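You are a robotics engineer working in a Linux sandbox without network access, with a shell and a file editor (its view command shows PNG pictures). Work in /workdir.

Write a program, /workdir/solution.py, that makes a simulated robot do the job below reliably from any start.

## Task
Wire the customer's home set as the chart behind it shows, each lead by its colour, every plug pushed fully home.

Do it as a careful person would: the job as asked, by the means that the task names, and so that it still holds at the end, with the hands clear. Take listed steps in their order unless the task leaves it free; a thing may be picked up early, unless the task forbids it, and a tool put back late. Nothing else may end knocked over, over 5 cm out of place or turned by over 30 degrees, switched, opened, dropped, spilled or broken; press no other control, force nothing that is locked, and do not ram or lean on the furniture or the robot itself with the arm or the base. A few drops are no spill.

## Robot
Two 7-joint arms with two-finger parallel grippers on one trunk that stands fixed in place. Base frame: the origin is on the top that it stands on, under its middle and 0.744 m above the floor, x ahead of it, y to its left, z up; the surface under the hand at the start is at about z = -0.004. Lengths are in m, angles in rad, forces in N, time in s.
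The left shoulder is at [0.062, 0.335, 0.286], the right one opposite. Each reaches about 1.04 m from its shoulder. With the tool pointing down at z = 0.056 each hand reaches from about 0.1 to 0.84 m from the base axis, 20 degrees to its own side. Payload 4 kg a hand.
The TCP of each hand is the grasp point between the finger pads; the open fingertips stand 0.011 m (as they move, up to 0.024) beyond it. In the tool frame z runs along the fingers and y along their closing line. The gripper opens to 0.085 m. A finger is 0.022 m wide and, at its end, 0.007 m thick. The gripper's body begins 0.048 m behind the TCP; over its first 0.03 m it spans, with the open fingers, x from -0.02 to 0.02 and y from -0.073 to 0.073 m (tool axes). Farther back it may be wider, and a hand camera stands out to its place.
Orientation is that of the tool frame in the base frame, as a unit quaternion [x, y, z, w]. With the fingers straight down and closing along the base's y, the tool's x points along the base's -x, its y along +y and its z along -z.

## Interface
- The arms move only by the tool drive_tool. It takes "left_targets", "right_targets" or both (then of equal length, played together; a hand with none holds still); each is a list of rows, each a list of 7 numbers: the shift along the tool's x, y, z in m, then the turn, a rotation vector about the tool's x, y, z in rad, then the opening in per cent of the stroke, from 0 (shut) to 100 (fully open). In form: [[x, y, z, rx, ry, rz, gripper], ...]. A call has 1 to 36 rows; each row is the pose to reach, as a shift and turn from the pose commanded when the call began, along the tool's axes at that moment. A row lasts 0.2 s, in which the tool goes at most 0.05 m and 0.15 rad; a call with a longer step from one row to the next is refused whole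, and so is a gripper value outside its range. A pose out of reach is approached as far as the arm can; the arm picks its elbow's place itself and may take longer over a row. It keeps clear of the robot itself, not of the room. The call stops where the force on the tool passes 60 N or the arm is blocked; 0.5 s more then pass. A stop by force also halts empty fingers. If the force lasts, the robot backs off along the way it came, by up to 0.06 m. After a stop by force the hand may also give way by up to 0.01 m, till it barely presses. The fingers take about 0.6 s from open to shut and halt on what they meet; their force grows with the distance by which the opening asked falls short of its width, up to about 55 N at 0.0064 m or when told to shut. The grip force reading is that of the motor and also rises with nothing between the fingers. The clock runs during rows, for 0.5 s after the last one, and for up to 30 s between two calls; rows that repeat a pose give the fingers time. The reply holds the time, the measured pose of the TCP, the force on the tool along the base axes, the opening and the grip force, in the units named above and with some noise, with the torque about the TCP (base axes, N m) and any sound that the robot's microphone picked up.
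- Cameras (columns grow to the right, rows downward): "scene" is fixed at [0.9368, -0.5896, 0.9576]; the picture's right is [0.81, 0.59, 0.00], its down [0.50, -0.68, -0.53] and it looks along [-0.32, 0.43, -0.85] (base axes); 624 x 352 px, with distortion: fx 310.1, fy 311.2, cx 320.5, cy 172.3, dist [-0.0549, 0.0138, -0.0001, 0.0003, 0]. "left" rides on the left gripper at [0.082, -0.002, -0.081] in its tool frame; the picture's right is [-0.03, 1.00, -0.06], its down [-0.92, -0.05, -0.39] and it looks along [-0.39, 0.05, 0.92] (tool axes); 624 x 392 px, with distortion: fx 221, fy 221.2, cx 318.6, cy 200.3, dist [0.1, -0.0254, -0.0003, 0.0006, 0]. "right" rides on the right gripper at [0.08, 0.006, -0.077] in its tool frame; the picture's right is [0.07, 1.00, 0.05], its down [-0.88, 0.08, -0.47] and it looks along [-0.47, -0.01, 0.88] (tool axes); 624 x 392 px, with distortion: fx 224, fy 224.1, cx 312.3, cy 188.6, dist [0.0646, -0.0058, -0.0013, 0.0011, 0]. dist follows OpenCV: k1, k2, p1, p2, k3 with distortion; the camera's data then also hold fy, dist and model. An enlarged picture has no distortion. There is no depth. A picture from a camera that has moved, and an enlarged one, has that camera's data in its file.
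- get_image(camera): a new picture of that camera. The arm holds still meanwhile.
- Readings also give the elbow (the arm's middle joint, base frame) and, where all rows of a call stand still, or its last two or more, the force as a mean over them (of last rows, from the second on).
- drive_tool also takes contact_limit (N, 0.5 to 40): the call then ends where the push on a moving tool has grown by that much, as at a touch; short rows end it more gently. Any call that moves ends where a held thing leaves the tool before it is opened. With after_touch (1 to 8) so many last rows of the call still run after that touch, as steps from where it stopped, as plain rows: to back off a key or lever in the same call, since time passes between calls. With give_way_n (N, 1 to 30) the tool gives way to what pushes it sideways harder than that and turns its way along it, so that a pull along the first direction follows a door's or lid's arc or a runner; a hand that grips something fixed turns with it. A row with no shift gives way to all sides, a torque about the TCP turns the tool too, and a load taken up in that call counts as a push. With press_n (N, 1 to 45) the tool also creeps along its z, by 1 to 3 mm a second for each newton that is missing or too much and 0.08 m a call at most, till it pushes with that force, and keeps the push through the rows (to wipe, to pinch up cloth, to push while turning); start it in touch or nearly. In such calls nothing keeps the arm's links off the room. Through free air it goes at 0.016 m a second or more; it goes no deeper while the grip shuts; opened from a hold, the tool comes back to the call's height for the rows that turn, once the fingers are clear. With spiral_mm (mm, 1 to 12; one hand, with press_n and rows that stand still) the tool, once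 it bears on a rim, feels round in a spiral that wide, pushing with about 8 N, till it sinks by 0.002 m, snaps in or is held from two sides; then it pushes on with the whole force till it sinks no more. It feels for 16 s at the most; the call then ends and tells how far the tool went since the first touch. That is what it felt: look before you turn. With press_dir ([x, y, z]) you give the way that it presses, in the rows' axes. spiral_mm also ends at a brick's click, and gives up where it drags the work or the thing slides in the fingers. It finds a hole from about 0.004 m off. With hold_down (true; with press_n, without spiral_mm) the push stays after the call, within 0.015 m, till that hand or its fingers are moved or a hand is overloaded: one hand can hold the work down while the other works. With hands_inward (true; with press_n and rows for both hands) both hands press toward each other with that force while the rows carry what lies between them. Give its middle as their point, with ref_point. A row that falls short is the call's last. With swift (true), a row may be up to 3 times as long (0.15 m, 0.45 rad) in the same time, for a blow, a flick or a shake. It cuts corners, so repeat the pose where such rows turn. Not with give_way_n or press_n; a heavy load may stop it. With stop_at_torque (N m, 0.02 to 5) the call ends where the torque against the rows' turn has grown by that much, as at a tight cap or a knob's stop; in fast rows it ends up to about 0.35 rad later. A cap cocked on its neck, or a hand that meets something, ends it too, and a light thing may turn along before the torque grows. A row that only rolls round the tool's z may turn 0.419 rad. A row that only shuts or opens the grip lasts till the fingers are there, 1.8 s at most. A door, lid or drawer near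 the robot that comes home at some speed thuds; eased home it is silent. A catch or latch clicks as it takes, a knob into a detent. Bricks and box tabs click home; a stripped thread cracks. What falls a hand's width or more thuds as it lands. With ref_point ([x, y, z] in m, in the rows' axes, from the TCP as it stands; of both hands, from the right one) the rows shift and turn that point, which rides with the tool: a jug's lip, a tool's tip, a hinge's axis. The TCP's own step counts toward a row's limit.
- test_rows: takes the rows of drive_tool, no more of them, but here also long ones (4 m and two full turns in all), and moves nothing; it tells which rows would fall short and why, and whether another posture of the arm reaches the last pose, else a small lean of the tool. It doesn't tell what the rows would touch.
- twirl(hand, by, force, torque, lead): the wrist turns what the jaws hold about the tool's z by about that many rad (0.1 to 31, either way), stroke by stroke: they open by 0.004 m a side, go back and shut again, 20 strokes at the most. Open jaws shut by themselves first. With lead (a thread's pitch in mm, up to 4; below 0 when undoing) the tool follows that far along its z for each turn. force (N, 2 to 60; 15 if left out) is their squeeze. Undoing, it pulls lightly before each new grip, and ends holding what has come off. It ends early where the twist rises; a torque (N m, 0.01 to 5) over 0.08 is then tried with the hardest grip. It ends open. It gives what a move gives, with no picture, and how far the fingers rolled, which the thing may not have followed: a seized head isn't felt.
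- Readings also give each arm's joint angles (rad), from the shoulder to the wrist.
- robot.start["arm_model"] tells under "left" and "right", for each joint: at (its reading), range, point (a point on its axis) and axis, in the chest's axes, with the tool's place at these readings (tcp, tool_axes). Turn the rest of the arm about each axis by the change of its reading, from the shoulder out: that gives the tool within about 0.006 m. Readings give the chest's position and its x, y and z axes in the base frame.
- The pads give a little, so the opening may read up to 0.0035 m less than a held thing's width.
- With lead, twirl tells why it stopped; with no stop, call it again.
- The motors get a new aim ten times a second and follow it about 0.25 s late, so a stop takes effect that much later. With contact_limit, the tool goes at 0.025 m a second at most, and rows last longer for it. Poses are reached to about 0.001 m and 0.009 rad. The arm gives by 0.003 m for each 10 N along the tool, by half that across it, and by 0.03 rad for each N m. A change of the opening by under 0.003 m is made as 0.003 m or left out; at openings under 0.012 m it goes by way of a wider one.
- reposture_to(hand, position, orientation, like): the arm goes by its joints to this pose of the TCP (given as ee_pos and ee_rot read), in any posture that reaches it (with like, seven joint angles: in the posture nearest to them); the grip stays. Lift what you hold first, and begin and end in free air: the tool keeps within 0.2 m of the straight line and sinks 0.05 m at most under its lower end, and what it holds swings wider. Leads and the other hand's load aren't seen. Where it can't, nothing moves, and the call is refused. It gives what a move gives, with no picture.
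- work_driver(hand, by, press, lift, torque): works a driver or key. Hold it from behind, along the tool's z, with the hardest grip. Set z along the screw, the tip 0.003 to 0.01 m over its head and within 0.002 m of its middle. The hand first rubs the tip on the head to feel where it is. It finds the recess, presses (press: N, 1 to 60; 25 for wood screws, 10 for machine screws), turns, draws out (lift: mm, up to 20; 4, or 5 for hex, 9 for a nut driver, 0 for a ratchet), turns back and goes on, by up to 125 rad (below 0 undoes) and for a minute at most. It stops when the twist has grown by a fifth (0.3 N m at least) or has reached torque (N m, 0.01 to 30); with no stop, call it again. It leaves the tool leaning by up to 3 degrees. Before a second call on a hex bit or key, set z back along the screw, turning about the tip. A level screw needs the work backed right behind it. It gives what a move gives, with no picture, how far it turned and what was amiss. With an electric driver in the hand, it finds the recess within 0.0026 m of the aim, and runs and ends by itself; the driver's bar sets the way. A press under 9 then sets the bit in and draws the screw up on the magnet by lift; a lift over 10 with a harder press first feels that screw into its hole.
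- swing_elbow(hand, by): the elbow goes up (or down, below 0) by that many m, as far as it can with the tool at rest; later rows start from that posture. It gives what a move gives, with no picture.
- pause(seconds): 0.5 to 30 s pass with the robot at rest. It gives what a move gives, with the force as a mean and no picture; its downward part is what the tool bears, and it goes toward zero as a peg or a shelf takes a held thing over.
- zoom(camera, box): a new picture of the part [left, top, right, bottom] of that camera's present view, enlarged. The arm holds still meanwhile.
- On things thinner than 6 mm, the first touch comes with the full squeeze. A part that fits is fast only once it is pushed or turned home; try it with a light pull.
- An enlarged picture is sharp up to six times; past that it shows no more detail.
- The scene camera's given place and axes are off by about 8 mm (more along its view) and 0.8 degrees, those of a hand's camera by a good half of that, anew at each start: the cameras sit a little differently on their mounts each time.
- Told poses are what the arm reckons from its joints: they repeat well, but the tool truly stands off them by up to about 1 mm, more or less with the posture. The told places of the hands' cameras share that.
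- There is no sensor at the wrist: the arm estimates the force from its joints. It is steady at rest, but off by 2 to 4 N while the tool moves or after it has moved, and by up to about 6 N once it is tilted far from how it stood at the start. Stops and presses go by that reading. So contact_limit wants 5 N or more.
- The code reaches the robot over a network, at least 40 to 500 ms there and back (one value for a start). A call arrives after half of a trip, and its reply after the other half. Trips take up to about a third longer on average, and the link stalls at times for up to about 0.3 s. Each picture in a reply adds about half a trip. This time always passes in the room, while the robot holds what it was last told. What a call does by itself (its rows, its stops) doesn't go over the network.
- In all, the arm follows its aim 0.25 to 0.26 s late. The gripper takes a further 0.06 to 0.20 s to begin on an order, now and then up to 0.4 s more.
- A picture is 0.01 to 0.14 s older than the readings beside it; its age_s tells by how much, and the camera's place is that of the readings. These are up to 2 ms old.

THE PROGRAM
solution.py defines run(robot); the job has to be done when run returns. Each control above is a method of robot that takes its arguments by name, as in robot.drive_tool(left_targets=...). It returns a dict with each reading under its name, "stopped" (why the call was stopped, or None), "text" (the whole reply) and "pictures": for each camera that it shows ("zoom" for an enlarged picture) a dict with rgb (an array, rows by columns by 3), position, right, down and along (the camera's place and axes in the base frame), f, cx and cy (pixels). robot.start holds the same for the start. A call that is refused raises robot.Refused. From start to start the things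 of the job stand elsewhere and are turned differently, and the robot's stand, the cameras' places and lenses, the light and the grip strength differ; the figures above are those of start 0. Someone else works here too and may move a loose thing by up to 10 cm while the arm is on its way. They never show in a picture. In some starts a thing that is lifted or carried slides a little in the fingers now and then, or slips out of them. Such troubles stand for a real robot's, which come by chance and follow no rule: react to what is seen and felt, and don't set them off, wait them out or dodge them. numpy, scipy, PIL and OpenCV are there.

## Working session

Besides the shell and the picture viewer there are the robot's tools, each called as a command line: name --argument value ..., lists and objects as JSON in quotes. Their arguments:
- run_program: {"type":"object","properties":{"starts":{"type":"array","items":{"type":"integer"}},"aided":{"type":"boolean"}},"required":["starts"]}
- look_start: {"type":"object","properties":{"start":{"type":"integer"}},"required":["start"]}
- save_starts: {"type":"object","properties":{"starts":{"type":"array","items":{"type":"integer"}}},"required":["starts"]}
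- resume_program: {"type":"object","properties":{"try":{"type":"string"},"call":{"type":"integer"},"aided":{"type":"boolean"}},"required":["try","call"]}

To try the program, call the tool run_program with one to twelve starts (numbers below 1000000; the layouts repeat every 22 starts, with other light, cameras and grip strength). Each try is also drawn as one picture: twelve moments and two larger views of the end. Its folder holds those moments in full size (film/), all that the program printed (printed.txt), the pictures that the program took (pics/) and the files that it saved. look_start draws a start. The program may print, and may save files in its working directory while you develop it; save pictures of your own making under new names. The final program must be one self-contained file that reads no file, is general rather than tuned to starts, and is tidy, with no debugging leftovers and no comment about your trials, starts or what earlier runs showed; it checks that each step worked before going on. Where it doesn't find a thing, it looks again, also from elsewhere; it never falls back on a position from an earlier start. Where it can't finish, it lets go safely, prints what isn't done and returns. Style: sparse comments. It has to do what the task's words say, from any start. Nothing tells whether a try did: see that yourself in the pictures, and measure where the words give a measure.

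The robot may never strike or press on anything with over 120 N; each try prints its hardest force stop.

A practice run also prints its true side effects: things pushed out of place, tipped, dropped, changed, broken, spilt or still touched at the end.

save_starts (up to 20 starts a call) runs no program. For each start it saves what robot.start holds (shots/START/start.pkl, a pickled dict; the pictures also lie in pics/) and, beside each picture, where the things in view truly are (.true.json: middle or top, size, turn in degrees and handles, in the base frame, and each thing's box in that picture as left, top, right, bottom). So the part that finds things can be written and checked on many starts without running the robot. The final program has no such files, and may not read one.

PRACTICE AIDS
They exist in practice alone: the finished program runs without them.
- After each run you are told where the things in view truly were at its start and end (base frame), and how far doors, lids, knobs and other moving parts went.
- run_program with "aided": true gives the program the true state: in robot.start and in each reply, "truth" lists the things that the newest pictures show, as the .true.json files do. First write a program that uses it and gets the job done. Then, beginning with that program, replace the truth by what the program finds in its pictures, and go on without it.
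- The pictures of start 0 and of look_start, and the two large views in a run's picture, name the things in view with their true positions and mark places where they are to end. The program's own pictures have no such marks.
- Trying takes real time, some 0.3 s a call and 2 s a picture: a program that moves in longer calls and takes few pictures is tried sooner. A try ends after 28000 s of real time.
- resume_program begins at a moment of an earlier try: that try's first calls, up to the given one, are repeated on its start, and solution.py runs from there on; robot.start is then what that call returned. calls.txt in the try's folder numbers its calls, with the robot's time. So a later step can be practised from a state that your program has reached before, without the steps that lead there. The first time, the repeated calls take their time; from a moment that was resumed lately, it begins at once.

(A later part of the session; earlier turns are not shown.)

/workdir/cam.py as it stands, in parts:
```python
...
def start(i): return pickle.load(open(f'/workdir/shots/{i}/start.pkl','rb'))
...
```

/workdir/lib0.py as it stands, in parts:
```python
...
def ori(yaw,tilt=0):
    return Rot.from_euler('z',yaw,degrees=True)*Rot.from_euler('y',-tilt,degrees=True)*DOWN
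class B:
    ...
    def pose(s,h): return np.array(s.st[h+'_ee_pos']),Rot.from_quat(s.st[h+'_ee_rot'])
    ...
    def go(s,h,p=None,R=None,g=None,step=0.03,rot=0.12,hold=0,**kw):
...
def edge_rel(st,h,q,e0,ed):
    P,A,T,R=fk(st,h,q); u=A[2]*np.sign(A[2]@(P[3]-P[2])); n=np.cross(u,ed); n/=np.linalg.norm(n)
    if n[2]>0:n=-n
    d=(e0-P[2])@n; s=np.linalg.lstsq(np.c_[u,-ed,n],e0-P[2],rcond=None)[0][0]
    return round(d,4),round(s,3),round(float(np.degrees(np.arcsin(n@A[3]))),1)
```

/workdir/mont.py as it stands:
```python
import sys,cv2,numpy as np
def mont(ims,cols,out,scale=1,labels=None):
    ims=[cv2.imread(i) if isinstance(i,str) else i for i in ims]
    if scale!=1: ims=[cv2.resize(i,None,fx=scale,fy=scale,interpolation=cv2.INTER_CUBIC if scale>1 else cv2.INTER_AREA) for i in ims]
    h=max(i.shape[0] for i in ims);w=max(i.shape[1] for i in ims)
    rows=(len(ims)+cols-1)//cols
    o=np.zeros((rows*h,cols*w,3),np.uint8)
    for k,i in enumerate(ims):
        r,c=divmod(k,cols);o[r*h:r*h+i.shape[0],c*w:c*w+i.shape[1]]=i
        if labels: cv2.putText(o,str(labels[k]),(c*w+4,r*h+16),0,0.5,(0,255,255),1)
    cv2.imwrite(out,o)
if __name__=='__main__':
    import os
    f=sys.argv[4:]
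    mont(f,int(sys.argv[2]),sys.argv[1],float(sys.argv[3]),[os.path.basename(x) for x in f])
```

run_program --starts '[20]' --aided true

```text
start 20: the program ran to its end; ended at 35 s after 24 calls; force stops 0; side effects: none; picture: runs/006_start20/film.png
truly, at the start (base frame, m): green lead middle [0.917, -0.271, -0.009]; green plug middle [0.809, -0.281, 0.001], turned 72.0 degrees; green plug middle [0.815, -0.225, 0.001], turned 95.0 degrees; black lead middle [0.74, -0.415, -0.003]; black plug middle [0.632, -0.491, 0.001], turned 114.0 degrees; black plug middle [0.635, -0.384, 0.001], turned 101.0 degrees; red lead middle [0.743, -0.06, -0.003]; red plug middle [0.649, -0.026, 0.001], turned 41.0 degrees; red plug middle [0.658, 0.03, 0.001], turned 52.0 degrees; yellow lead middle [0.754, 0.14, -0.003]; yellow plug middle [0.64, 0.114, 0.001], turned 95.0 degrees; yellow plug middle [0.654, 0.171, 0.001], turned 68.0 degrees; blue lead middle [0.745, -0.188, -0.003]; blue plug middle [0.671, -0.24, 0.001], turned 49.0 degrees; blue plug middle [0.631, -0.175, 0.001], turned 78.0 degrees; white lead middle [0.773, 0.256, -0.002]
truly, at the end (base frame, m): green lead middle [0.917, -0.271, -0.009]; green plug middle [0.809, -0.281, 0.001], turned 72.0 degrees; green plug middle [0.815, -0.225, 0.001], turned 95.0 degrees; black lead middle [0.74, -0.415, -0.003]; black plug middle [0.632, -0.491, 0.001], turned 114.0 degrees; black plug middle [0.635, -0.384, 0.001], turned 101.0 degrees; red lead middle [0.743, -0.06, -0.003]; red plug middle [0.649, -0.026, 0.001], turned 41.0 degrees; red plug middle [0.658, 0.03, 0.001], turned 52.0 degrees; yellow lead middle [0.754, 0.14, -0.003]; yellow plug middle [0.64, 0.114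, 0.001], turned 95.0 degrees; yellow plug middle [0.654, 0.171, 0.001], turned 68.0 degrees; blue lead middle [0.745, -0.188, -0.003]; blue plug middle [0.671, -0.24, 0.001], turned 49.0 degrees; blue plug middle [0.631, -0.175, 0.001], turned 78.0 degrees; white lead middle [0.773, 0.256, -0.002]
, -0.902, 2.34, 1.199, 0.935, 0.833, 2.529] E [0.376, -0.417, 0.5499] None
    0.196 (np.float64(0.0844), np.float64(0.065), -32.8)
 right 22.9 [0.801, -0.2797, 0.1884] F [3.0, 0.3, -1.5] w 0.0 43.8 q [2.82, -0.915, 2.34, 1.208, 0.942, 0.813, 2.522] E [0.379, -0.4191, 0.5459] None
    0.188 (np.float64(0.0811), np.float64(0.066), -32.9)
 right 24.1 [0.7998, -0.2801, 0.1795] F [2.6, 3.4, -3.3] w 0.0 44.4 q [2.819, -0.92, 2.347, 1.223, 0.956, 0.796, 2.506] E [0.3799, -0.42, 0.544] None
    0.18 (np.float64(0.0798), np.float64(0.067), -32.5)
 right 25.3 [0.7994, -0.2802, 0.1726] F [2.7, 4.0, -3.0] w 0.0 43.7 q [2.824, -0.927, 2.354, 1.23, 0.97, 0.787, 2.499] E [0.382, -0.419, 0.542] None
    0.172 (np.float64(0.0777), np.float64(0.067), -32.4)
 right 26.6 [0.8002, -0.2803, 0.1634] F [1.0, 3.1, 0.6] w 0.0 44.7 q [2.831, -0.929, 2.388, 1.248, 0.96, 0.745, 2.494] E [0.383, -0.417, 0.542] None
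    0.164 (np.float64(0.0769), np.float64(0.067), -30.7)
 right 27.8 [0.7998, -0.2795, 0.1561] F [3.0, 1.7, 0.6] w 0.0 44.2 q [2.838, -0.934, 2.4, 1.255, 0.972, 0.733, 2.468] E [0.3851, -0.4147, 0.54] None
    0.156 (np.float64(0.0752), np.float64(0.067), -30.4)
 right 29.0 [0.8001, -0.2797, 0.1476] F [3.0, 3.4, -0.9] w 0.0 44.4 q [2.84, -0.944, 2.407, 1.262, 0.986, 0.717, 2.456] E [0.388, -0.415, 0.5358] None
    0.148 (np.float64(0.0724), np.float64(0.068), -30.2)
 right 30.3 [0.8, -0.2801, 0.1406] F [3.3, 4.0, 0.1] w 0.0 44.4 q [2.84, -0.956, 2.405, 1.26, 0.993, 0.719, 2.463] E [0.3911, -0.416, 0.5319] None
    0.14 (np.float64(0.0691), np.float64(0.069), -30.5)
 right 31.6 [0.7999, -0.2803, 0.1318] F [1.9, 2.7, 0.7] w 0.0 44.3 q [2.838, -0.965, 2.414, 1.274, 1.005, 0.695, 2.438] E [0.3931, -0.4169, 0.529] None
    0.132 (np.float64(0.0668), np.float64(0.07), -30.1)
 right 32.9 [0.7998, -0.2795, 0.124] F [3.8, 2.7, -1.0] w 0.0 44.4 q [2.843, -0.974, 2.423, 1.281, 1.019, 0.681, 2.423] E [0.395, -0.416, 0.5261] None
    0.124 (np.float64(0.0641), np.float64(0.071), -29.9)
 right 34.1 [0.8006, -0.2804, 0.1193] F [4.6, 2.6, -1.0] w 0.0 44.2 q [2.845, -0.977, 2.435, 1.293, 1.04, 0.658, 2.41] E [0.3961, -0.4149, 0.5248] None
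    0.116 (np.float64(0.0632), np.float64(0.071), -29.3)
, 1.293, 1.04, 0.658, 2.41]
right_elbow: [0.3961, -0.4149, 0.5248]
right joints allow a turn about the tool's z of: [5.76, -0.698]
the right upper arm leant on something, up to 15 N
chest position: [0.0001, 0.0001, 0.2859]
chest axes: [[1.0, 0.0, 0.0002], [0.0, 1.0, -0.0002], [-0.0002, 0.0002, 1.0]]
```

```bash
cd /workdir; d=$(ls -d runs/* | tail -1); cat $d/printed.txt | sed 's/np.float64//g' | cut -c1-220; python3 mont.py v/a.png 3 1 $(ls $d/pics/*.png | grep -v 000_)
```

```text
 right 1.4 [0.3805, -0.272, 0.4599] F [1.9, 0.1, 1.3] w 0.0853 0.1 q [2.183, -0.513, 1.22, 1.353, 0.513, 1.93, 2.328] E [0.1831, -0.489, 0.655] None
 right 3.1 [0.33, -0.3002, 0.4394] F [0.4, 0.3, 1.8] w 0.0 43.7 q [1.93, -0.559, 0.97, 1.546, 0.48, 1.899, 2.267] E [0.1449, -0.531, 0.646] None
 right 4.9 [0.3296, -0.3, 0.4187] F [1.5, 0.5, 4.0] w 0.0 44.2 q [1.922, -0.576, 0.972, 1.618, 0.487, 1.843, 2.25] E [0.1451, -0.5381, 0.6409] stopped in row 2 (right hand): the force on the tool changed by as much as wa
 right 6.0 [0.3304, -0.2999, 0.4597] F [0.6, 1.3, 0.2] w 0.0 44.1 q [1.916, -0.518, 0.983, 1.473, 0.457, 1.937, 2.316] E [0.137, -0.5191, 0.6541] None
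 right 7.8 [0.5002, -0.3006, 0.4394] F [2.5, 2.2, 2.6] w 0.0 44.6 q [2.506, -0.668, 1.541, 1.065, 0.738, 1.984, 2.515] E [0.273, -0.4721, 0.6199] None
 right 10.0 [0.6502, -0.2794, 0.3017] F [1.8, 2.8, -0.9] w 0.0 43.7 q [2.417, -0.782, 1.634, 1.616, 1.204, 1.155, 2.201] E [0.2869, -0.5152, 0.589] None
swing right 12.4 [0.6508, -0.2798, 0.302] F [0.8, 2.4, -1.0] w 0.0 44.3 q [2.754, -0.398, 2.498, 1.604, 0.482, 0.728, 2.7] E [0.2139, -0.3751, 0.6752] None
.0
right_grip_force: 44.3
right_joint angles: [2.754, -0.398, 2.498, 1.604, 0.482, 0.728, 2.7]
right_elbow: [0.2139, -0.3751, 0.6752]
right hand out of reach, approached as far as the arm can: row 1
chest position: [0.0002, 0.0, 0.2859]
chest axes: [[1.0, 0.0, 0.0], [0.0, 1.0, 0.0], [0.0, 0.0, 1.0]]
 right 14.1 [0.7601, -0.2798, 0.2389] F [1.1, 3.2, 0.0] w 0.0 44.4 q [2.786, -0.761, 2.351, 1.314, 0.836, 0.822, 2.543] E [0.335, -0.4151, 0.5938] None
 right 17.7 [0.7999, -0.2792, 0.2211] F [1.3, 1.6, 1.0] w 0.0 44.1 q [2.822, -0.878, 2.323, 1.168, 0.901, 0.871, 2.564] E [0.369, -0.4149, 0.558] None
    0.22 ((0.0909), (0.062), -33.3)
 right 19.1 [0.7999, -0.281, 0.2116] F [2.6, 3.2, -0.9] w 0.0 43.9 q [2.815, -0.887, 2.325, 1.185, 0.913, 0.85, 2.562] E [0.3712, -0.4189, 0.5551] None
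    0.212 ((0.0888), (0.063), -33.1)
 right 20.4 [0.8002, -0.2795, 0.2041] F [2.8, 3.7, -0.1] w 0.0 43.5 q [2.826, -0.895, 2.335, 1.183, 0.923, 0.85, 2.543] E [0.3749, -0.4161, 0.5519] None
    0.204 ((0.0862), (0.064), -33.1)
 right 21.6 [0.7996, -0.2806, 0.1961] F [2.1, 1.9, 0.8] w 0.0 43.7 q [2.824, -0.902, 2.34, 1.199, 0.935, 0.833, 2.529] E [0.376, -0.417, 0.5499] None
    0.196 ((0.0844), (0.065), -32.8)
 right 22.9 [0.801, -0.2797, 0.1884] F [3.0, 0.3, -1.5] w 0.0 43.8 q [2.82, -0.915, 2.34, 1.208, 0.942, 0.813, 2.522] E [0.379, -0.4191, 0.5459] None
    0.188 ((0.0811), (0.066), -32.9)
 right 24.1 [0.7998, -0.2801, 0.1795] F [2.6, 3.4, -3.3] w 0.0 44.4 q [2.819, -0.92, 2.347, 1.223, 0.956, 0.796, 2.506] E [0.3799, -0.42, 0.544] None
    0.18 ((0.0798), (0.067), -32.5)
 right 25.3 [0.7994, -0.2802, 0.1726] F [2.7, 4.0, -3.0] w 0.0 43.7 q [2.824, -0.927, 2.354, 1.23, 0.97, 0.787, 2.499] E [0.382, -0.419, 0.542] None
    0.172 ((0.0777), (0.067), -32.4)
 right 26.6 [0.8002, -0.2803, 0.1634] F [1.0, 3.1, 0.6] w 0.0 44.7 q [2.831, -0.929, 2.388, 1.248, 0.96, 0.745, 2.494] E [0.383, -0.417, 0.542] None
    0.164 ((0.0769), (0.067), -30.7)
 right 27.8 [0.7998, -0.2795, 0.1561] F [3.0, 1.7, 0.6] w 0.0 44.2 q [2.838, -0.934, 2.4, 1.255, 0.972, 0.733, 2.468] E [0.3851, -0.4147, 0.54] None
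    0.156 ((0.0752), (0.067), -30.4)
 right 29.0 [0.8001, -0.2797, 0.1476] F [3.0, 3.4, -0.9] w 0.0 44.4 q [2.84, -0.944, 2.407, 1.262, 0.986, 0.717, 2.456] E [0.388, -0.415, 0.5358] None
    0.148 ((0.0724), (0.068), -30.2)
 right 30.3 [0.8, -0.2801, 0.1406] F [3.3, 4.0, 0.1] w 0.0 44.4 q [2.84, -0.956, 2.405, 1.26, 0.993, 0.719, 2.463] E [0.3911, -0.416, 0.5319] None
    0.14 ((0.0691), (0.069), -30.5)
 right 31.6 [0.7999, -0.2803, 0.1318] F [1.9, 2.7, 0.7] w 0.0 44.3 q [2.838, -0.965, 2.414, 1.274, 1.005, 0.695, 2.438] E [0.3931, -0.4169, 0.529] None
    0.132 ((0.0668), (0.07), -30.1)
 right 32.9 [0.7998, -0.2795, 0.124] F [3.8, 2.7, -1.0] w 0.0 44.4 q [2.843, -0.974, 2.423, 1.281, 1.019, 0.681, 2.423] E [0.395, -0.416, 0.5261] None
    0.124 ((0.0641), (0.071), -29.9)
 right 34.1 [0.8006, -0.2804, 0.1193] F [4.6, 2.6, -1.0] w 0.0 44.2 q [2.845, -0.977, 2.435, 1.293, 1.04, 0.658, 2.41] E [0.3961, -0.4149, 0.5248] None
    0.116 ((0.0632), (0.071), -29.3)
, 1.293, 1.04, 0.658, 2.41]
right_elbow: [0.3961, -0.4149, 0.5248]
right joints allow a turn about the tool's z of: [5.76, -0.698]
the right upper arm leant on something, up to 15 N
chest position: [0.0001, 0.0001, 0.2859]
chest axes: [[1.0, 0.0, 0.0002], [0.0, 1.0, -0.0002], [-0.0002, 0.0002, 1.0]]
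```

View /workdir/v/a.png

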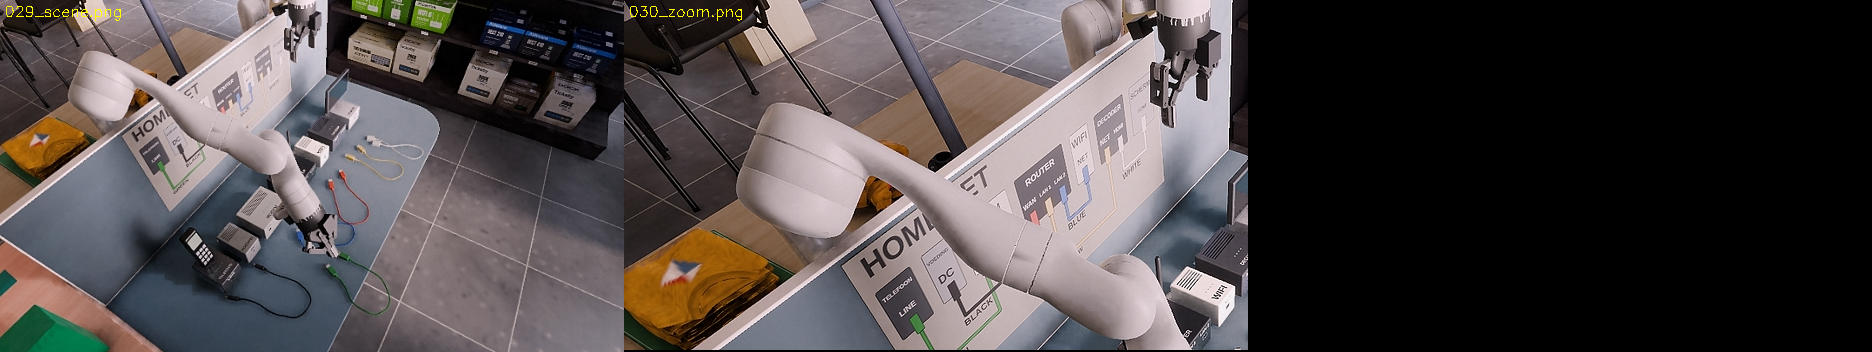

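```bash
cd /workdir; cat >> lib0.py <<'E'
L1,L2,L3=0.4207,0.3144,0.3095
def unit(v): return v/np.linalg.norm(v)
def Rz(a): return Rot.from_euler('z',a).as_matrix()
def Ry(a): return Rot.from_euler('y',a).as_matrix()
def ik(h,p,R,sw):
    sg=1 if h=='left' else -1
    R=R.as_matrix(); S=np.array([0.0602,0.33*sg,0.2859]); W=np.array(p)-L3*R[:,2]; d=np.linalg.norm(W-S)
    u=(W-S)/d; a=(L1*L1-L2*L2+d*d)/2/d
    if a>L1: return None
    up=unit(np.array([0,0,1.])-u*u[2]); sd=np.cross(u,up)*sg
    E=S+a*u+np.sqrt(L1*L1-a*a)*(np.cos(sw)*up+np.sin(sw)*sd)
    e=unit(E-S); a1=np.arctan2(e[1],e[0]); a2=np.arccos(e[2]); M=Rz(a1)@Ry(a2)
    f=M.T@unit(W-E); a3=np.arctan2(f[1],f[0]); a4=np.arccos(f[2]); M=M@Rz(a3)@Ry(a4)
    a5,a6,a7=Rot.from_matrix(M.T@R@np.diag([-1,-1,1])).as_euler('ZYZ')
    return np.array([-sg*a1,a2,sg*a3,a4,sg*a5,a6,sg*a7])
def rep(b,h,p,R,sw=0):
    q=ik(h,p,R,sw)
    try: b.st=b.r.reposture_to(hand=h,position=list(map(float,p)),orientation=R.as_quat().tolist(),like=q.tolist())
    except b.r.Refused as e: print('REFUSED',e); return False
    print('want',q); b.show(h,'rep'); return True
E
cat lib0.py > solution.py; cat >> solution.py <<'E'
def run(robot):
    b=B(robot); h='right'
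    e0,ed=np.array([0.319,-0.28,0.3947]),np.array([-0.042,1,0])
    p,R=b.pose(h)
    b.go(h,p+[0.01,0,0.11])
    t=time.time()
    rep(b,h,[0.5,-0.33,0.44],ori(0))
    b.go(h,[0.42,-0.33,0.40],g=0)
    b.go(h,[0.365,-0.33,0.40],g=0)
    b.go(h,[0.335,-0.33,0.40],contact_limit=6)
    b.go(h,[0.40,-0.33,0.40])
    rep(b,h,[0.6,-0.33,0.3],ori(180,-15))
    robot.get_image(camera=h)
    R=ori(180,-25)
    for y in (-0.33,-0.05):
      for sw in (0.3,0.15,0,-0.15,-0.3):
        x=0.8 if y<-0.2 else 0.77
        z=0.3
        while z>0.05 and edge_rel(robot.start,h,ik(h,[x,y,z],R,sw),e0,ed)[0]>0.058+max(0,-sw)*0.06+(y>-0.2)*0.01: z-=0.004
        if not rep(b,h,[x,y,z+0.03],R,sw): continue
        show=b.show; b.show=lambda *a:None
        for z in np.arange(z,0.035,-0.007):
            r=b.go(h,[x,y,z],R,step=0.004)
            if r['stopped'] or 'leant' in r['text'] or r[h+'_ee_pos'][2]>z+0.003: print('HIT',[l for l in r['text'].split('\n') if 'leant' in l]); break
        print('   ',sw,round(z,3),r[h+'_ee_pos'],r[h+'_joint angles'],edge_rel(robot.start,h,r[h+'_joint angles'],e0,ed))
        b.go(h,[x-0.03,y,z+0.08],R)
        b.show=show
    print(time.time()-t)
E
```

```text
(no output)
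```

run_program --starts '[20]' --aided true

```text
start 20: the program ran to its end; ended at 194 s after 139 calls; force stops 0; side effects: none; picture: runs/007_start20/film.png
truly, at the start (base frame, m): green lead middle [0.917, -0.271, -0.009]; green plug middle [0.809, -0.281, 0.001], turned 72.0 degrees; green plug middle [0.815, -0.225, 0.001], turned 95.0 degrees; black lead middle [0.74, -0.415, -0.003]; black plug middle [0.632, -0.491, 0.001], turned 114.0 degrees; black plug middle [0.635, -0.384, 0.001], turned 101.0 degrees; red lead middle [0.743, -0.06, -0.003]; red plug middle [0.649, -0.026, 0.001], turned 41.0 degrees; red plug middle [0.658, 0.03, 0.001], turned 52.0 degrees; yellow lead middle [0.754, 0.14, -0.003]; yellow plug middle [0.64, 0.114, 0.001], turned 95.0 degrees; yellow plug middle [0.654, 0.171, 0.001], turned 68.0 degrees; blue lead middle [0.745, -0.188, -0.003]; blue plug middle [0.671, -0.24, 0.001], turned 49.0 degrees; blue plug middle [0.631, -0.175, 0.001], turned 78.0 degrees; white lead middle [0.773, 0.256, -0.002]
truly, at the end (base frame, m): green lead middle [0.917, -0.271, -0.009]; green plug middle [0.809, -0.281, 0.001], turned 72.0 degrees; green plug middle [0.815, -0.225, 0.001], turned 95.0 degrees; black lead middle [0.74, -0.415, -0.003]; black plug middle [0.632, -0.491, 0.001], turned 114.0 degrees; black plug middle [0.635, -0.384, 0.001], turned 101.0 degrees; red lead middle [0.743, -0.06, -0.003]; red plug middle [0.649, -0.026, 0.001], turned 41.0 degrees; red plug middle [0.658, 0.03, 0.001], turned 52.0 degrees; yellow lead middle [0.754, 0.14, -0.003]; yellow plug middle [0.64, 0.114, 0.001], turned 95.0 degrees; yellow plug middle [0.654, 0.171, 0.001], turned 68.0 degrees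; blue lead middle [0.745, -0.188, -0.003]; blue plug middle [0.671, -0.24, 0.001], turned 49.0 degrees; blue plug middle [0.631, -0.175, 0.001], turned 78.0 degrees; white lead middle [0.773, 0.256, -0.002]
1718  0.8904 -0.3783  1.1121  0.4309  0.7669 -0.2592]
rep right 80.6 [0.8002, -0.3301, 0.1537] F [0.7, 3.3, 0.3] w 0.0 42.7 q [-0.178, 0.904, -0.389, 1.1, 0.438, 0.768, -0.257] E [0.383, -0.3939, 0.548] None
HIT ['the right upper arm leant on something, up to 19 N']
    -0.3 0.061 [0.8006, -0.3312, 0.0641] [-0.147, 1.005, -0.307, 1.182, 0.471, 0.574, -0.314] (np.float64(0.0514), np.float64(0.073), -11.7)
want [ 0.5854  0.9674  0.3562  0.9101 -0.143   0.8932 -0.37  ]
rep right 96.1 [0.77, -0.0502, 0.1615] F [0.8, 2.0, 0.8] w 0.0 42.8 q [0.579, 0.958, 0.344, 0.916, -0.129, 0.897, -0.372] E [0.3521, -0.1449, 0.526] None
HIT ['the right upper arm leant on something, up to 27 N']
    0.3 0.055 [0.7715, -0.0485, 0.0611] [0.583, 1.072, 0.325, 1.016, -0.14, 0.679, -0.387] (np.float64(0.0447), np.float64(0.096), 2.6)
want [ 0.519   0.9492  0.1793  0.904   0.047   0.899  -0.4651]
rep right 112.6 [0.7701, -0.0503, 0.1651] F [1.2, 2.5, 1.2] w 0.0 42.8 q [0.517, 0.948, 0.178, 0.904, 0.047, 0.904, -0.459] E [0.3601, -0.166, 0.5311] None
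HIT ['the right upper arm leant on something, up to 30 N']
    0.15 0.066 [0.7722, -0.0469, 0.0727] [0.52, 1.047, 0.178, 1.007, 0.045, 0.689, -0.483] (np.float64(0.048), np.float64(0.088), -4.3)
want [ 0.4504  0.9377  0.      0.8913  0.2319  0.9282 -0.5537]
rep right 128.1 [0.7698, -0.0503, 0.174] F [3.3, 2.2, 1.0] w 0.0 42.9 q [0.447, 0.935, 0.002, 0.895, 0.227, 0.923, -0.546] E [0.3682, -0.188, 0.535] None
HIT ['the right upper arm leant on something, up to 40 N']
    0 0.081 [0.7712, -0.0468, 0.0901] [0.463, 1.025, 0.03, 0.99, 0.236, 0.737, -0.593] (np.float64(0.0512), np.float64(0.081), -11.4)
want [ 0.3903  0.9061 -0.1795  0.7591  0.3756  1.1105 -0.5785]
rep right 142.9 [0.7702, -0.0501, 0.2371] F [1.0, 2.9, -0.3] w 0.0 43.2 q [0.393, 0.909, -0.164, 0.759, 0.358, 1.101, -0.572] E [0.3679, -0.2078, 0.545] None
HIT ['the right upper arm leant on something, up to 27 N']
    -0.15 0.103 [0.7706, -0.0475, 0.1094] [0.407, 1.005, -0.108, 0.972, 0.386, 0.792, -0.667] (np.float64(0.0542), np.float64(0.076), -17.8)
want [ 0.3875  0.9392 -0.333   0.4047  0.4892  1.4344 -0.5087]
rep right 164.7 [0.7699, -0.0494, 0.3297] F [0.5, 3.2, -2.6] w 0.0 43.0 q [0.4, 0.941, -0.265, 0.408, 0.429, 1.419, -0.494] E [0.374, -0.2031, 0.5351] None
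HIT ['the right upper arm leant on something, up to 8 N']
    -0.3 0.132 [0.7695, -0.0494, 0.1338] [0.356, 0.99, -0.237, 0.942, 0.503, 0.874, -0.712] (np.float64(0.0564), np.float64(0.073), -23.7)
152.75231051445007
```

```bash
cd /workdir; d=$(ls -d runs/* | tail -1); cat $d/printed.txt | sed 's/np.float64//g' | cut -c1-220 | head -32
```

```text
 right 1.4 [0.3805, -0.272, 0.4599] F [1.9, 0.1, 1.3] w 0.0853 0.1 q [2.183, -0.513, 1.22, 1.353, 0.513, 1.93, 2.328] E [0.1831, -0.489, 0.655] None
want [ 0.      0.3192 -0.      1.0461 -0.      1.7763 -3.1416]
rep right 17.6 [0.4999, -0.3299, 0.4393] F [0.6, 1.1, 2.1] w 0.0853 0.0 q [0.187, 0.323, 0.305, 1.052, -0.096, 1.782, -3.058] E [0.1942, -0.3111, 0.6843] None
 right 19.0 [0.4202, -0.3304, 0.3996] F [1.8, 1.9, 0.8] w 0.0 43.3 q [0.485, 0.108, 0.569, 1.461, -0.061, 1.588, -3.061] E [0.1059, -0.3131, 0.7038] None
 right 22.2 [0.3651, -0.3294, 0.4006] F [1.8, 1.7, 1.2] w 0.0 42.8 q [1.761, 0.164, 2.026, 1.607, -0.148, 1.606, -2.876] E [0.06, -0.254, 0.7001] None
 right 23.6 [0.3548, -0.3294, 0.4008] F [4.0, 1.2, -0.1] w 0.0 42.6 q [1.773, 0.216, 2.105, 1.63, -0.187, 1.621, -2.808] E [0.0559, -0.2331, 0.6961] stopped in row 2 (right hand): the force on the tool changed by as much
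 right 24.9 [0.3997, -0.3304, 0.3994] F [2.4, 1.3, -0.9] w 0.0 42.9 q [1.265, 0.185, 1.543, 1.527, -0.185, 1.611, -2.871] E [0.0959, -0.2539, 0.6978] None
want [ 0.      0.3776 -0.      1.4439  0.      1.0583 -0.    ]
rep right 34.0 [0.6, -0.3299, 0.3002] F [1.9, 1.8, 0.0] w 0.0 43.6 q [0.021, 0.375, 0.037, 1.445, -0.021, 1.058, 0.016] E [0.215, -0.332, 0.677] None
want [ 0.1716  0.9315  0.3705  1.1514 -0.4654  0.6912  0.2917]
rep right 36.4 [0.8005, -0.33, 0.1181] F [3.9, 0.0, 0.3] w 0.0 43.0 q [0.161, 0.92, 0.351, 1.161, -0.442, 0.688, 0.279] E [0.3921, -0.2821, 0.5391] None
    0.3 0.039 [0.8, -0.3296, 0.0395] [0.145, 1.026, 0.3, 1.201, -0.463, 0.538, 0.311] ((0.0421), (0.069), 14.1)
want [ 0.0873  0.9324  0.1848  1.1652 -0.2478  0.6258  0.1606]
rep right 48.5 [0.8005, -0.3305, 0.1027] F [1.9, 3.1, 0.4] w 0.0 43.0 q [0.082, 0.927, 0.18, 1.168, -0.246, 0.628, 0.162] E [0.397, -0.3079, 0.5371] None
    0.15 0.037 [0.7998, -0.3299, 0.0372] [0.07, 1.018, 0.15, 1.204, -0.258, 0.499, 0.18] ((0.0441), (0.068), 7.8)
want [ 0.      0.9311 -0.      1.1683  0.      0.6059 -0.    ]
rep right 58.8 [0.7998, -0.3308, 0.0981] F [2.1, 4.0, -1.5] w 0.0 42.9 q [-0.003, 0.932, 0.0, 1.168, 0.002, 0.607, 0.002] E [0.398, -0.3359, 0.537] None
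    0 0.04 [0.8004, -0.3296, 0.0399] [0.0, 1.014, 0.002, 1.196, 0.0, 0.494, 0.002] ((0.0458), (0.069), 1.4)
want [-0.0878  0.9075 -0.1874  1.1476  0.2362  0.6676 -0.1499]
rep right 68.0 [0.7997, -0.3298, 0.1219] F [2.5, 3.7, -1.3] w 0.0 43.0 q [-0.087, 0.915, -0.182, 1.138, 0.222, 0.672, -0.136] E [0.391, -0.3649, 0.5438] None
HIT ['the right upper arm leant on something, up to 18 N']
    -0.15 0.043 [0.8014, -0.3291, 0.0483] [-0.073, 1.012, -0.15, 1.185, 0.229, 0.518, -0.157] ((0.0475), (0.071), -5.1)
want [-0.1718  0.8904 -0.3783  1.1121  0.4309  0.7669 -0.2592]
rep right 80.6 [0.8002, -0.3301, 0.1537] F [0.7, 3.3, 0.3] w 0.0 42.7 q [-0.178, 0.904, -0.389, 1.1, 0.438, 0.768, -0.257] E [0.383, -0.3939, 0.548] None
HIT ['the right upper arm leant on something, up to 19 N']
    -0.3 0.061 [0.8006, -0.3312, 0.0641] [-0.147, 1.005, -0.307, 1.182, 0.471, 0.574, -0.314] ((0.0514), (0.073), -11.7)
want [ 0.5854  0.9674  0.3562  0.9101 -0.143   0.8932 -0.37  ]
rep right 96.1 [0.77, -0.0502, 0.1615] F [0.8, 2.0, 0.8] w 0.0 42.8 q [0.579, 0.958, 0.344, 0.916, -0.129, 0.897, -0.372] E [0.3521, -0.1449, 0.526] None
HIT ['the right upper arm leant on something, up to 27 N']
    0.3 0.055 [0.7715, -0.0485, 0.0611] [0.583, 1.072, 0.325, 1.016, -0.14, 0.679, -0.387] ((0.0447), (0.096), 2.6)
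want [ 0.519   0.9492  0.1793  0.904   0.047   0.899  -0.4651]
rep right 112.6 [0.7701, -0.0503, 0.1651] F [1.2, 2.5, 1.2] w 0.0 42.8 q [0.517, 0.948, 0.178, 0.904, 0.047, 0.904, -0.459] E [0.3601, -0.166, 0.5311] None
```

```bash
cd /workdir; sed -i "s/Rot.from_euler('y',-tilt,degrees=True)/Rot.from_euler('y',tilt,degrees=True)/" lib0.py
cat >> lib0.py <<'E'
def proj(p,X):
    R=np.array([p['right'],p['down'],p['along']]); c=(np.asarray(X)-p['position'])@R.T
    x,y=c[...,0]/c[...,2],c[...,1]/c[...,2]
    if p.get('dist') is not None:
        k1,k2,p1,p2,k3=p['dist']; r=np.minimum(x*x+y*y,3); s=1+k1*r+k2*r*r+k3*r**3
        x,y=x*s+2*p1*x*y+p2*(r+2*x*x),y*s+p1*(r+2*y*y)+2*p2*x*y
    return np.stack([p['f']*x+p['cx'],p.get('fy',p['f'])*y+p['cy']],-1)
def camnow(b,h):
    s=b.r.start; c=dict(s['pictures'][h]); p,R=b.pose(h); D=R*Rot.from_quat(s[h+'_ee_rot']).inv()
    c['position']=p+D.apply(c['position']-s[h+'_ee_pos'])
    for k in ('right','down','along'): c[k]=D.apply(c[k])
    return c
def zm(b,h,X,w,hh=None):
    u,v=proj(camnow(b,h),np.array(X)); hh=hh or w
    r=b.r.zoom(camera=h,box=[int(u-w/2),int(v-hh/2),int(u-w/2)+w,int(v-hh/2)+hh]); print(r['text'],r['pictures']['zoom']['rgb'].shape); return r['pictures']['zoom']
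E
cat lib0.py > solution.py; cat >> solution.py <<'E'
def run(robot):
    b=B(robot); h='right'
    p,R=b.pose(h)
    b.go(h,p+[0.01,0,0.11])
    rep(b,h,[0.55,-0.33,0.46],ori(180,15))
    b.go(h,[0.68,-0.55,0.25],ori(180,15))
    robot.get_image(camera=h)
    zm(b,h,b.pose(h)[0],260,160)
    b.go(h,g=0); zm(b,h,b.pose(h)[0],104)
    b.go(h,g=30); zm(b,h,b.pose(h)[0],104)
    rep(b,h,[0.62,-0.2,0.12],ori(180,15)); b.go(h,g=100)
    robot.get_image(camera=h)
    zm(b,h,[0.631, -0.175, 0.001],104)
    zm(b,h,[0.671, -0.24, 0.001],104)
    rep(b,h,[0.66,-0.24,0.06],ori(180,5))
    robot.get_image(camera=h)
    zm(b,h,[0.575, -0.24, 0.03],104)
    rep(b,h,[0.66,-0.40,0.06],ori(180,5))
    robot.get_image(camera=h)
    zm(b,h,[0.635, -0.384, 0.001],104)
    rep(b,h,[0.62,-0.08,0.09],ori(180,5))
    robot.get_image(camera=h)
    zm(b,h,[0.57, -0.08, 0.03],150)
    rep(b,h,[0.65,-0.4,0.25],ori(180,15))
    print(rep(b,h,[0.88,-0.33,0.06],ori(180,30)))
    h='left'
    b.go(h,[0.55,0.2,0.4])
    rep(b,h,[0.62,0.25,0.25],ori(180,10))
    rep(b,h,[0.63,0.25,0.10],ori(180,5))
    robot.get_image(camera=h)
    zm(b,h,[0.65, 0.25, 0.0],120)
    zm(b,h,[0.56, 0.22, 0.03],120)
E
```

```text
(no output)
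```

run_program --starts '[20]' --aided true

```text
start 20: the program crashed; ended at 22 s after 17 calls; force stops 0; side effects: none; picture: runs/008_start20/film.png
truly, at the start (base frame, m): green lead middle [0.917, -0.271, -0.009]; green plug middle [0.809, -0.281, 0.001], turned 72.0 degrees; green plug middle [0.815, -0.225, 0.001], turned 95.0 degrees; black lead middle [0.74, -0.415, -0.003]; black plug middle [0.632, -0.491, 0.001], turned 114.0 degrees; black plug middle [0.635, -0.384, 0.001], turned 101.0 degrees; red lead middle [0.743, -0.06, -0.003]; red plug middle [0.649, -0.026, 0.001], turned 41.0 degrees; red plug middle [0.658, 0.03, 0.001], turned 52.0 degrees; yellow lead middle [0.754, 0.14, -0.003]; yellow plug middle [0.64, 0.114, 0.001], turned 95.0 degrees; yellow plug middle [0.654, 0.171, 0.001], turned 68.0 degrees; blue lead middle [0.745, -0.188, -0.003]; blue plug middle [0.671, -0.24, 0.001], turned 49.0 degrees; blue plug middle [0.631, -0.175, 0.001], turned 78.0 degrees; white lead middle [0.773, 0.256, -0.002]
truly, at the end (base frame, m): green lead middle [0.917, -0.271, -0.009]; green plug middle [0.809, -0.281, 0.001], turned 72.0 degrees; green plug middle [0.815, -0.225, 0.001], turned 95.0 degrees; black lead middle [0.74, -0.415, -0.003]; black plug middle [0.632, -0.491, 0.001], turned 114.0 degrees; black plug middle [0.635, -0.384, 0.001], turned 101.0 degrees; red lead middle [0.743, -0.06, -0.003]; red plug middle [0.649, -0.026, 0.001], turned 41.0 degrees; red plug middle [0.658, 0.03, 0.001], turned 52.0 degrees; yellow lead middle [0.754, 0.14, -0.003]; yellow plug middle [0.64, 0.114, 0.001], turned 95.0 degrees; yellow plug middle [0.654, 0.171, 0.001], turned 68.0 degrees; blue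 lead middle [0.745, -0.188, -0.003]; blue plug middle [0.671, -0.24, 0.001], turned 49.0 degrees; blue plug middle [0.631, -0.175, 0.001], turned 78.0 degrees; white lead middle [0.773, 0.256, -0.002]
-0.2729, 0.459] F [2.0, -0.4, 1.2] w 0.0853 0.1 q [2.18, -0.515, 1.215, 1.358, 0.515, 1.93, 2.327] E [0.1831, -0.49, 0.655] None
want [ 0.      0.2451 -0.      1.1177  0.      1.517  -0.    ]
rep right 8.9 [0.5504, -0.3298, 0.4598] F [1.7, 2.6, -0.3] w 0.0853 0.0 q [0.031, 0.25, 0.049, 1.112, -0.016, 1.524, 0.014] E [0.1642, -0.3321, 0.6943] None
 right 11.9 [0.6809, -0.5496, 0.2507] F [0.9, 2.1, 0.5] w 0.0853 0.1 q [-0.372, 0.71, 0.04, 1.037, -0.145, 1.157, 0.443] E [0.3139, -0.4351, 0.6048] None
2.46 times; it has an f, cx and cy of its own (388, 624, 3)
 right 13.8 [0.6804, -0.55, 0.2505] F [0.6, 1.8, 0.4] w 0.0 44.4 q [-0.372, 0.709, 0.042, 1.04, -0.143, 1.154, 0.443] E [0.3131, -0.4349, 0.6051] None
3.92 times; it has an f, cx and cy of its own (388, 624, 3)
 right 15.0 [0.6804, -0.55, 0.2504] F [0.6, 1.8, 0.4] w 0.0261 0.1 q [-0.372, 0.709, 0.042, 1.04, -0.143, 1.154, 0.443] E [0.3131, -0.4349, 0.6051] None
3.92 times; it has an f, cx and cy of its own (388, 624, 3)
want [ 0.2646  0.6525  0.      1.6129  0.1157  0.6264 -0.3499]
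rep right 18.3 [0.6195, -0.2, 0.1199] F [2.3, 2.5, 0.7] w 0.0261 0.1 q [0.276, 0.651, 0.023, 1.616, 0.089, 0.621, -0.328] E [0.3069, -0.2659, 0.6211] None
 right 19.8 [0.6197, -0.2001, 0.1196] F [2.7, 2.7, -0.9] w 0.0853 0.0 q [0.276, 0.651, 0.023, 1.616, 0.089, 0.62, -0.328] E [0.3069, -0.266, 0.6201] None
3.77 times; it has an f, cx and cy of its own (388, 624, 3)
3.75 times; it has an f, cx and cy of its own (388, 624, 3)
want [ 0.1558  0.8837  0.      1.314   0.0179  0.8578 -0.167 ]
rep right 21.9 [0.6598, -0.2403, 0.0601] F [1.7, 2.9, 0.9] w 0.0853 0.1 q [0.15, 0.883, -0.002, 1.314, 0.014, 0.857, -0.161] E [0.3819, -0.287, 0.553] None
Traceback (most recent call last):
  File "solution.py", line 84, in run
    zm(b,h,[0.575, -0.24, 0.03],104)
    ~~^^^^^^^^^^^^^^^^^^^^^^^^^^^^^^
  File "solution.py", line 67, in zm
    r=b.r.zoom(camera=h,box=[int(u-w/2),int(v-hh/2),int(u-w/2)+w,int(v-hh/2)+hh]); print(r['text'],r['pictures']['zoom']['rgb'].shape); return r['pictures']['zoom']
Refused: 426 is not a number from 0 to 392
```

```bash
cd /workdir; d=$(ls -d runs/* | tail -1); grep -v -e want -e '^rep' $d/printed.txt | cut -c1-260 | head -32; python3 mont.py v/a.png 3 1 $(ls $d/pics/*zoom.png);  python3 mont.py v/b.png 3 1 $(ls $d/pics/*t.png | grep -v 000_)
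```

```text
 right 1.4 [0.3803, -0.2729, 0.459] F [2.0, -0.4, 1.2] w 0.0853 0.1 q [2.18, -0.515, 1.215, 1.358, 0.515, 1.93, 2.327] E [0.1831, -0.49, 0.655] None
 right 11.9 [0.6809, -0.5496, 0.2507] F [0.9, 2.1, 0.5] w 0.0853 0.1 q [-0.372, 0.71, 0.04, 1.037, -0.145, 1.157, 0.443] E [0.3139, -0.4351, 0.6048] None
2.46 times; it has an f, cx and cy of its own (388, 624, 3)
 right 13.8 [0.6804, -0.55, 0.2505] F [0.6, 1.8, 0.4] w 0.0 44.4 q [-0.372, 0.709, 0.042, 1.04, -0.143, 1.154, 0.443] E [0.3131, -0.4349, 0.6051] None
3.92 times; it has an f, cx and cy of its own (388, 624, 3)
 right 15.0 [0.6804, -0.55, 0.2504] F [0.6, 1.8, 0.4] w 0.0261 0.1 q [-0.372, 0.709, 0.042, 1.04, -0.143, 1.154, 0.443] E [0.3131, -0.4349, 0.6051] None
3.92 times; it has an f, cx and cy of its own (388, 624, 3)
 right 19.8 [0.6197, -0.2001, 0.1196] F [2.7, 2.7, -0.9] w 0.0853 0.0 q [0.276, 0.651, 0.023, 1.616, 0.089, 0.62, -0.328] E [0.3069, -0.266, 0.6201] None
3.77 times; it has an f, cx and cy of its own (388, 624, 3)
3.75 times; it has an f, cx and cy of its own (388, 624, 3)
Traceback (most recent call last):
  File "solution.py", line 84, in run
    zm(b,h,[0.575, -0.24, 0.03],104)
    ~~^^^^^^^^^^^^^^^^^^^^^^^^^^^^^^
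  File "solution.py", line 67, in zm
    r=b.r.zoom(camera=h,box=[int(u-w/2),int(v-hh/2),int(u-w/2)+w,int(v-hh/2)+hh]); print(r['text'],r['pictures']['zoom']['rgb'].shape); return r['pictures']['zoom']
Refused: 426 is not a number from 0 to 392
```

View /workdir/v/a.png

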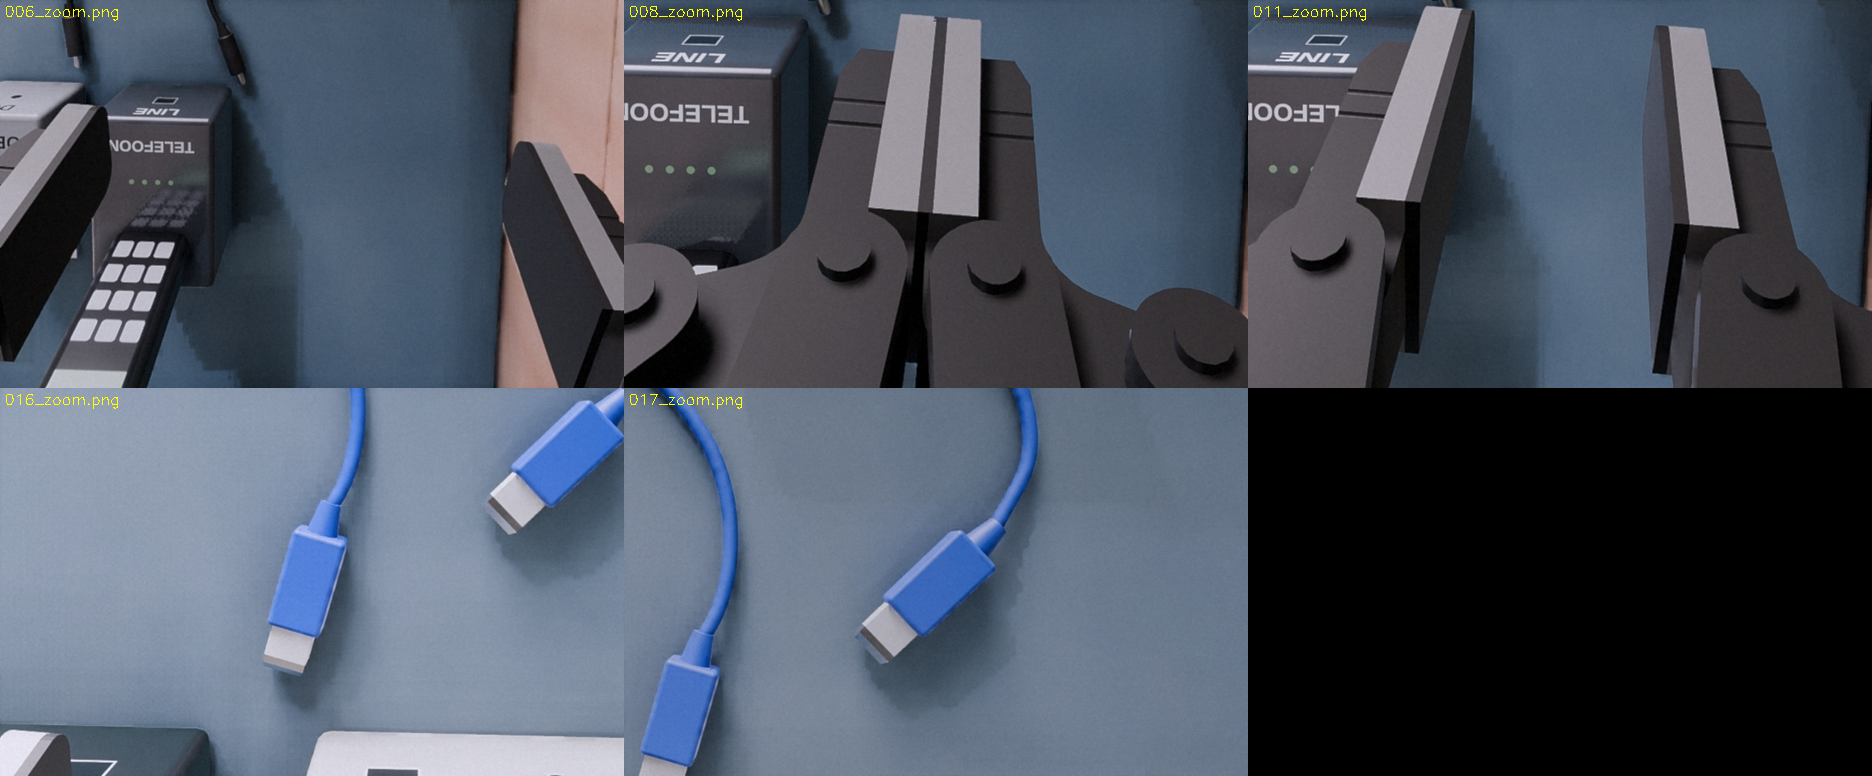

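View /workdir/v/b.png

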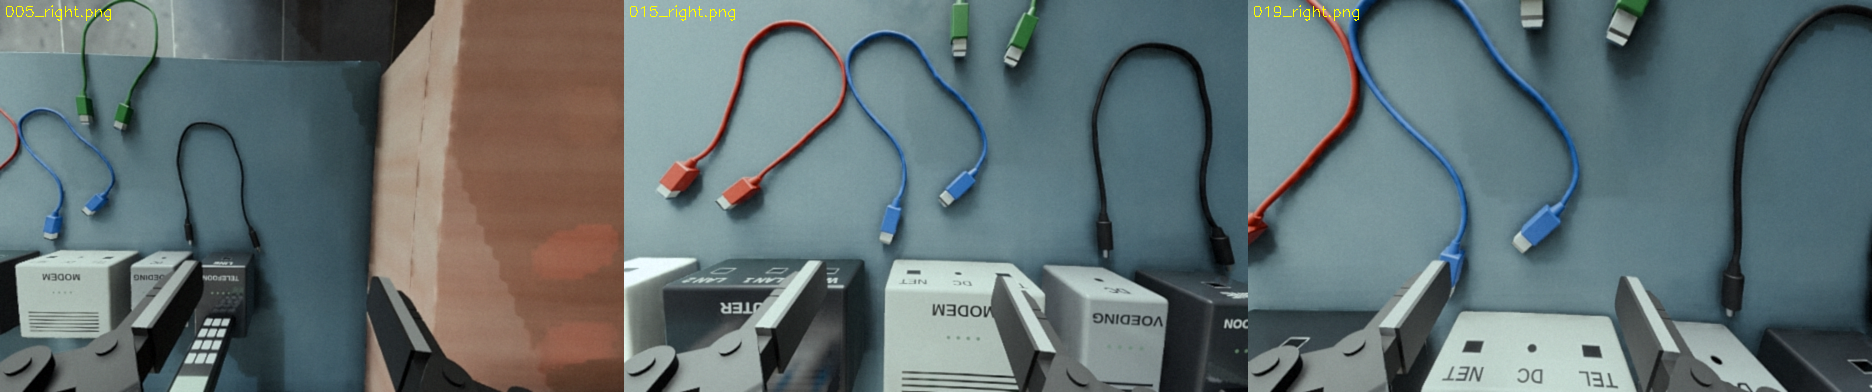

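```bash
cd /workdir; python3 - <<'E'
import re
for f in ('lib0.py','solution.py'):
    s=open(f).read()
    s=s.replace("hh=hh or w\n","hh=int(w*0.62); u=np.clip(u,w/2,624-w/2); v=np.clip(v,hh/2,392-hh/2)\n")
    open(f,'w').write(s)
s=open('solution.py').read()
a=s.index("    p,R=b.pose(h)\n    b.go(h,p+[0.01"); b=s.index("    zm(b,h,[0.575, -0.24, 0.03],104)")
open('solution.py','w').write(s[:a]+s[b:].replace("    zm(b,h,[0.575","    print(robot.start.keys(),robot.start['pictures'].keys()); robot.start['pictures'].update({c:robot.get_image(camera=c)['pictures'][c] for c in ('left','right')})\n    zm(b,h,[0.575"))
E
```

```text
(no output)
```

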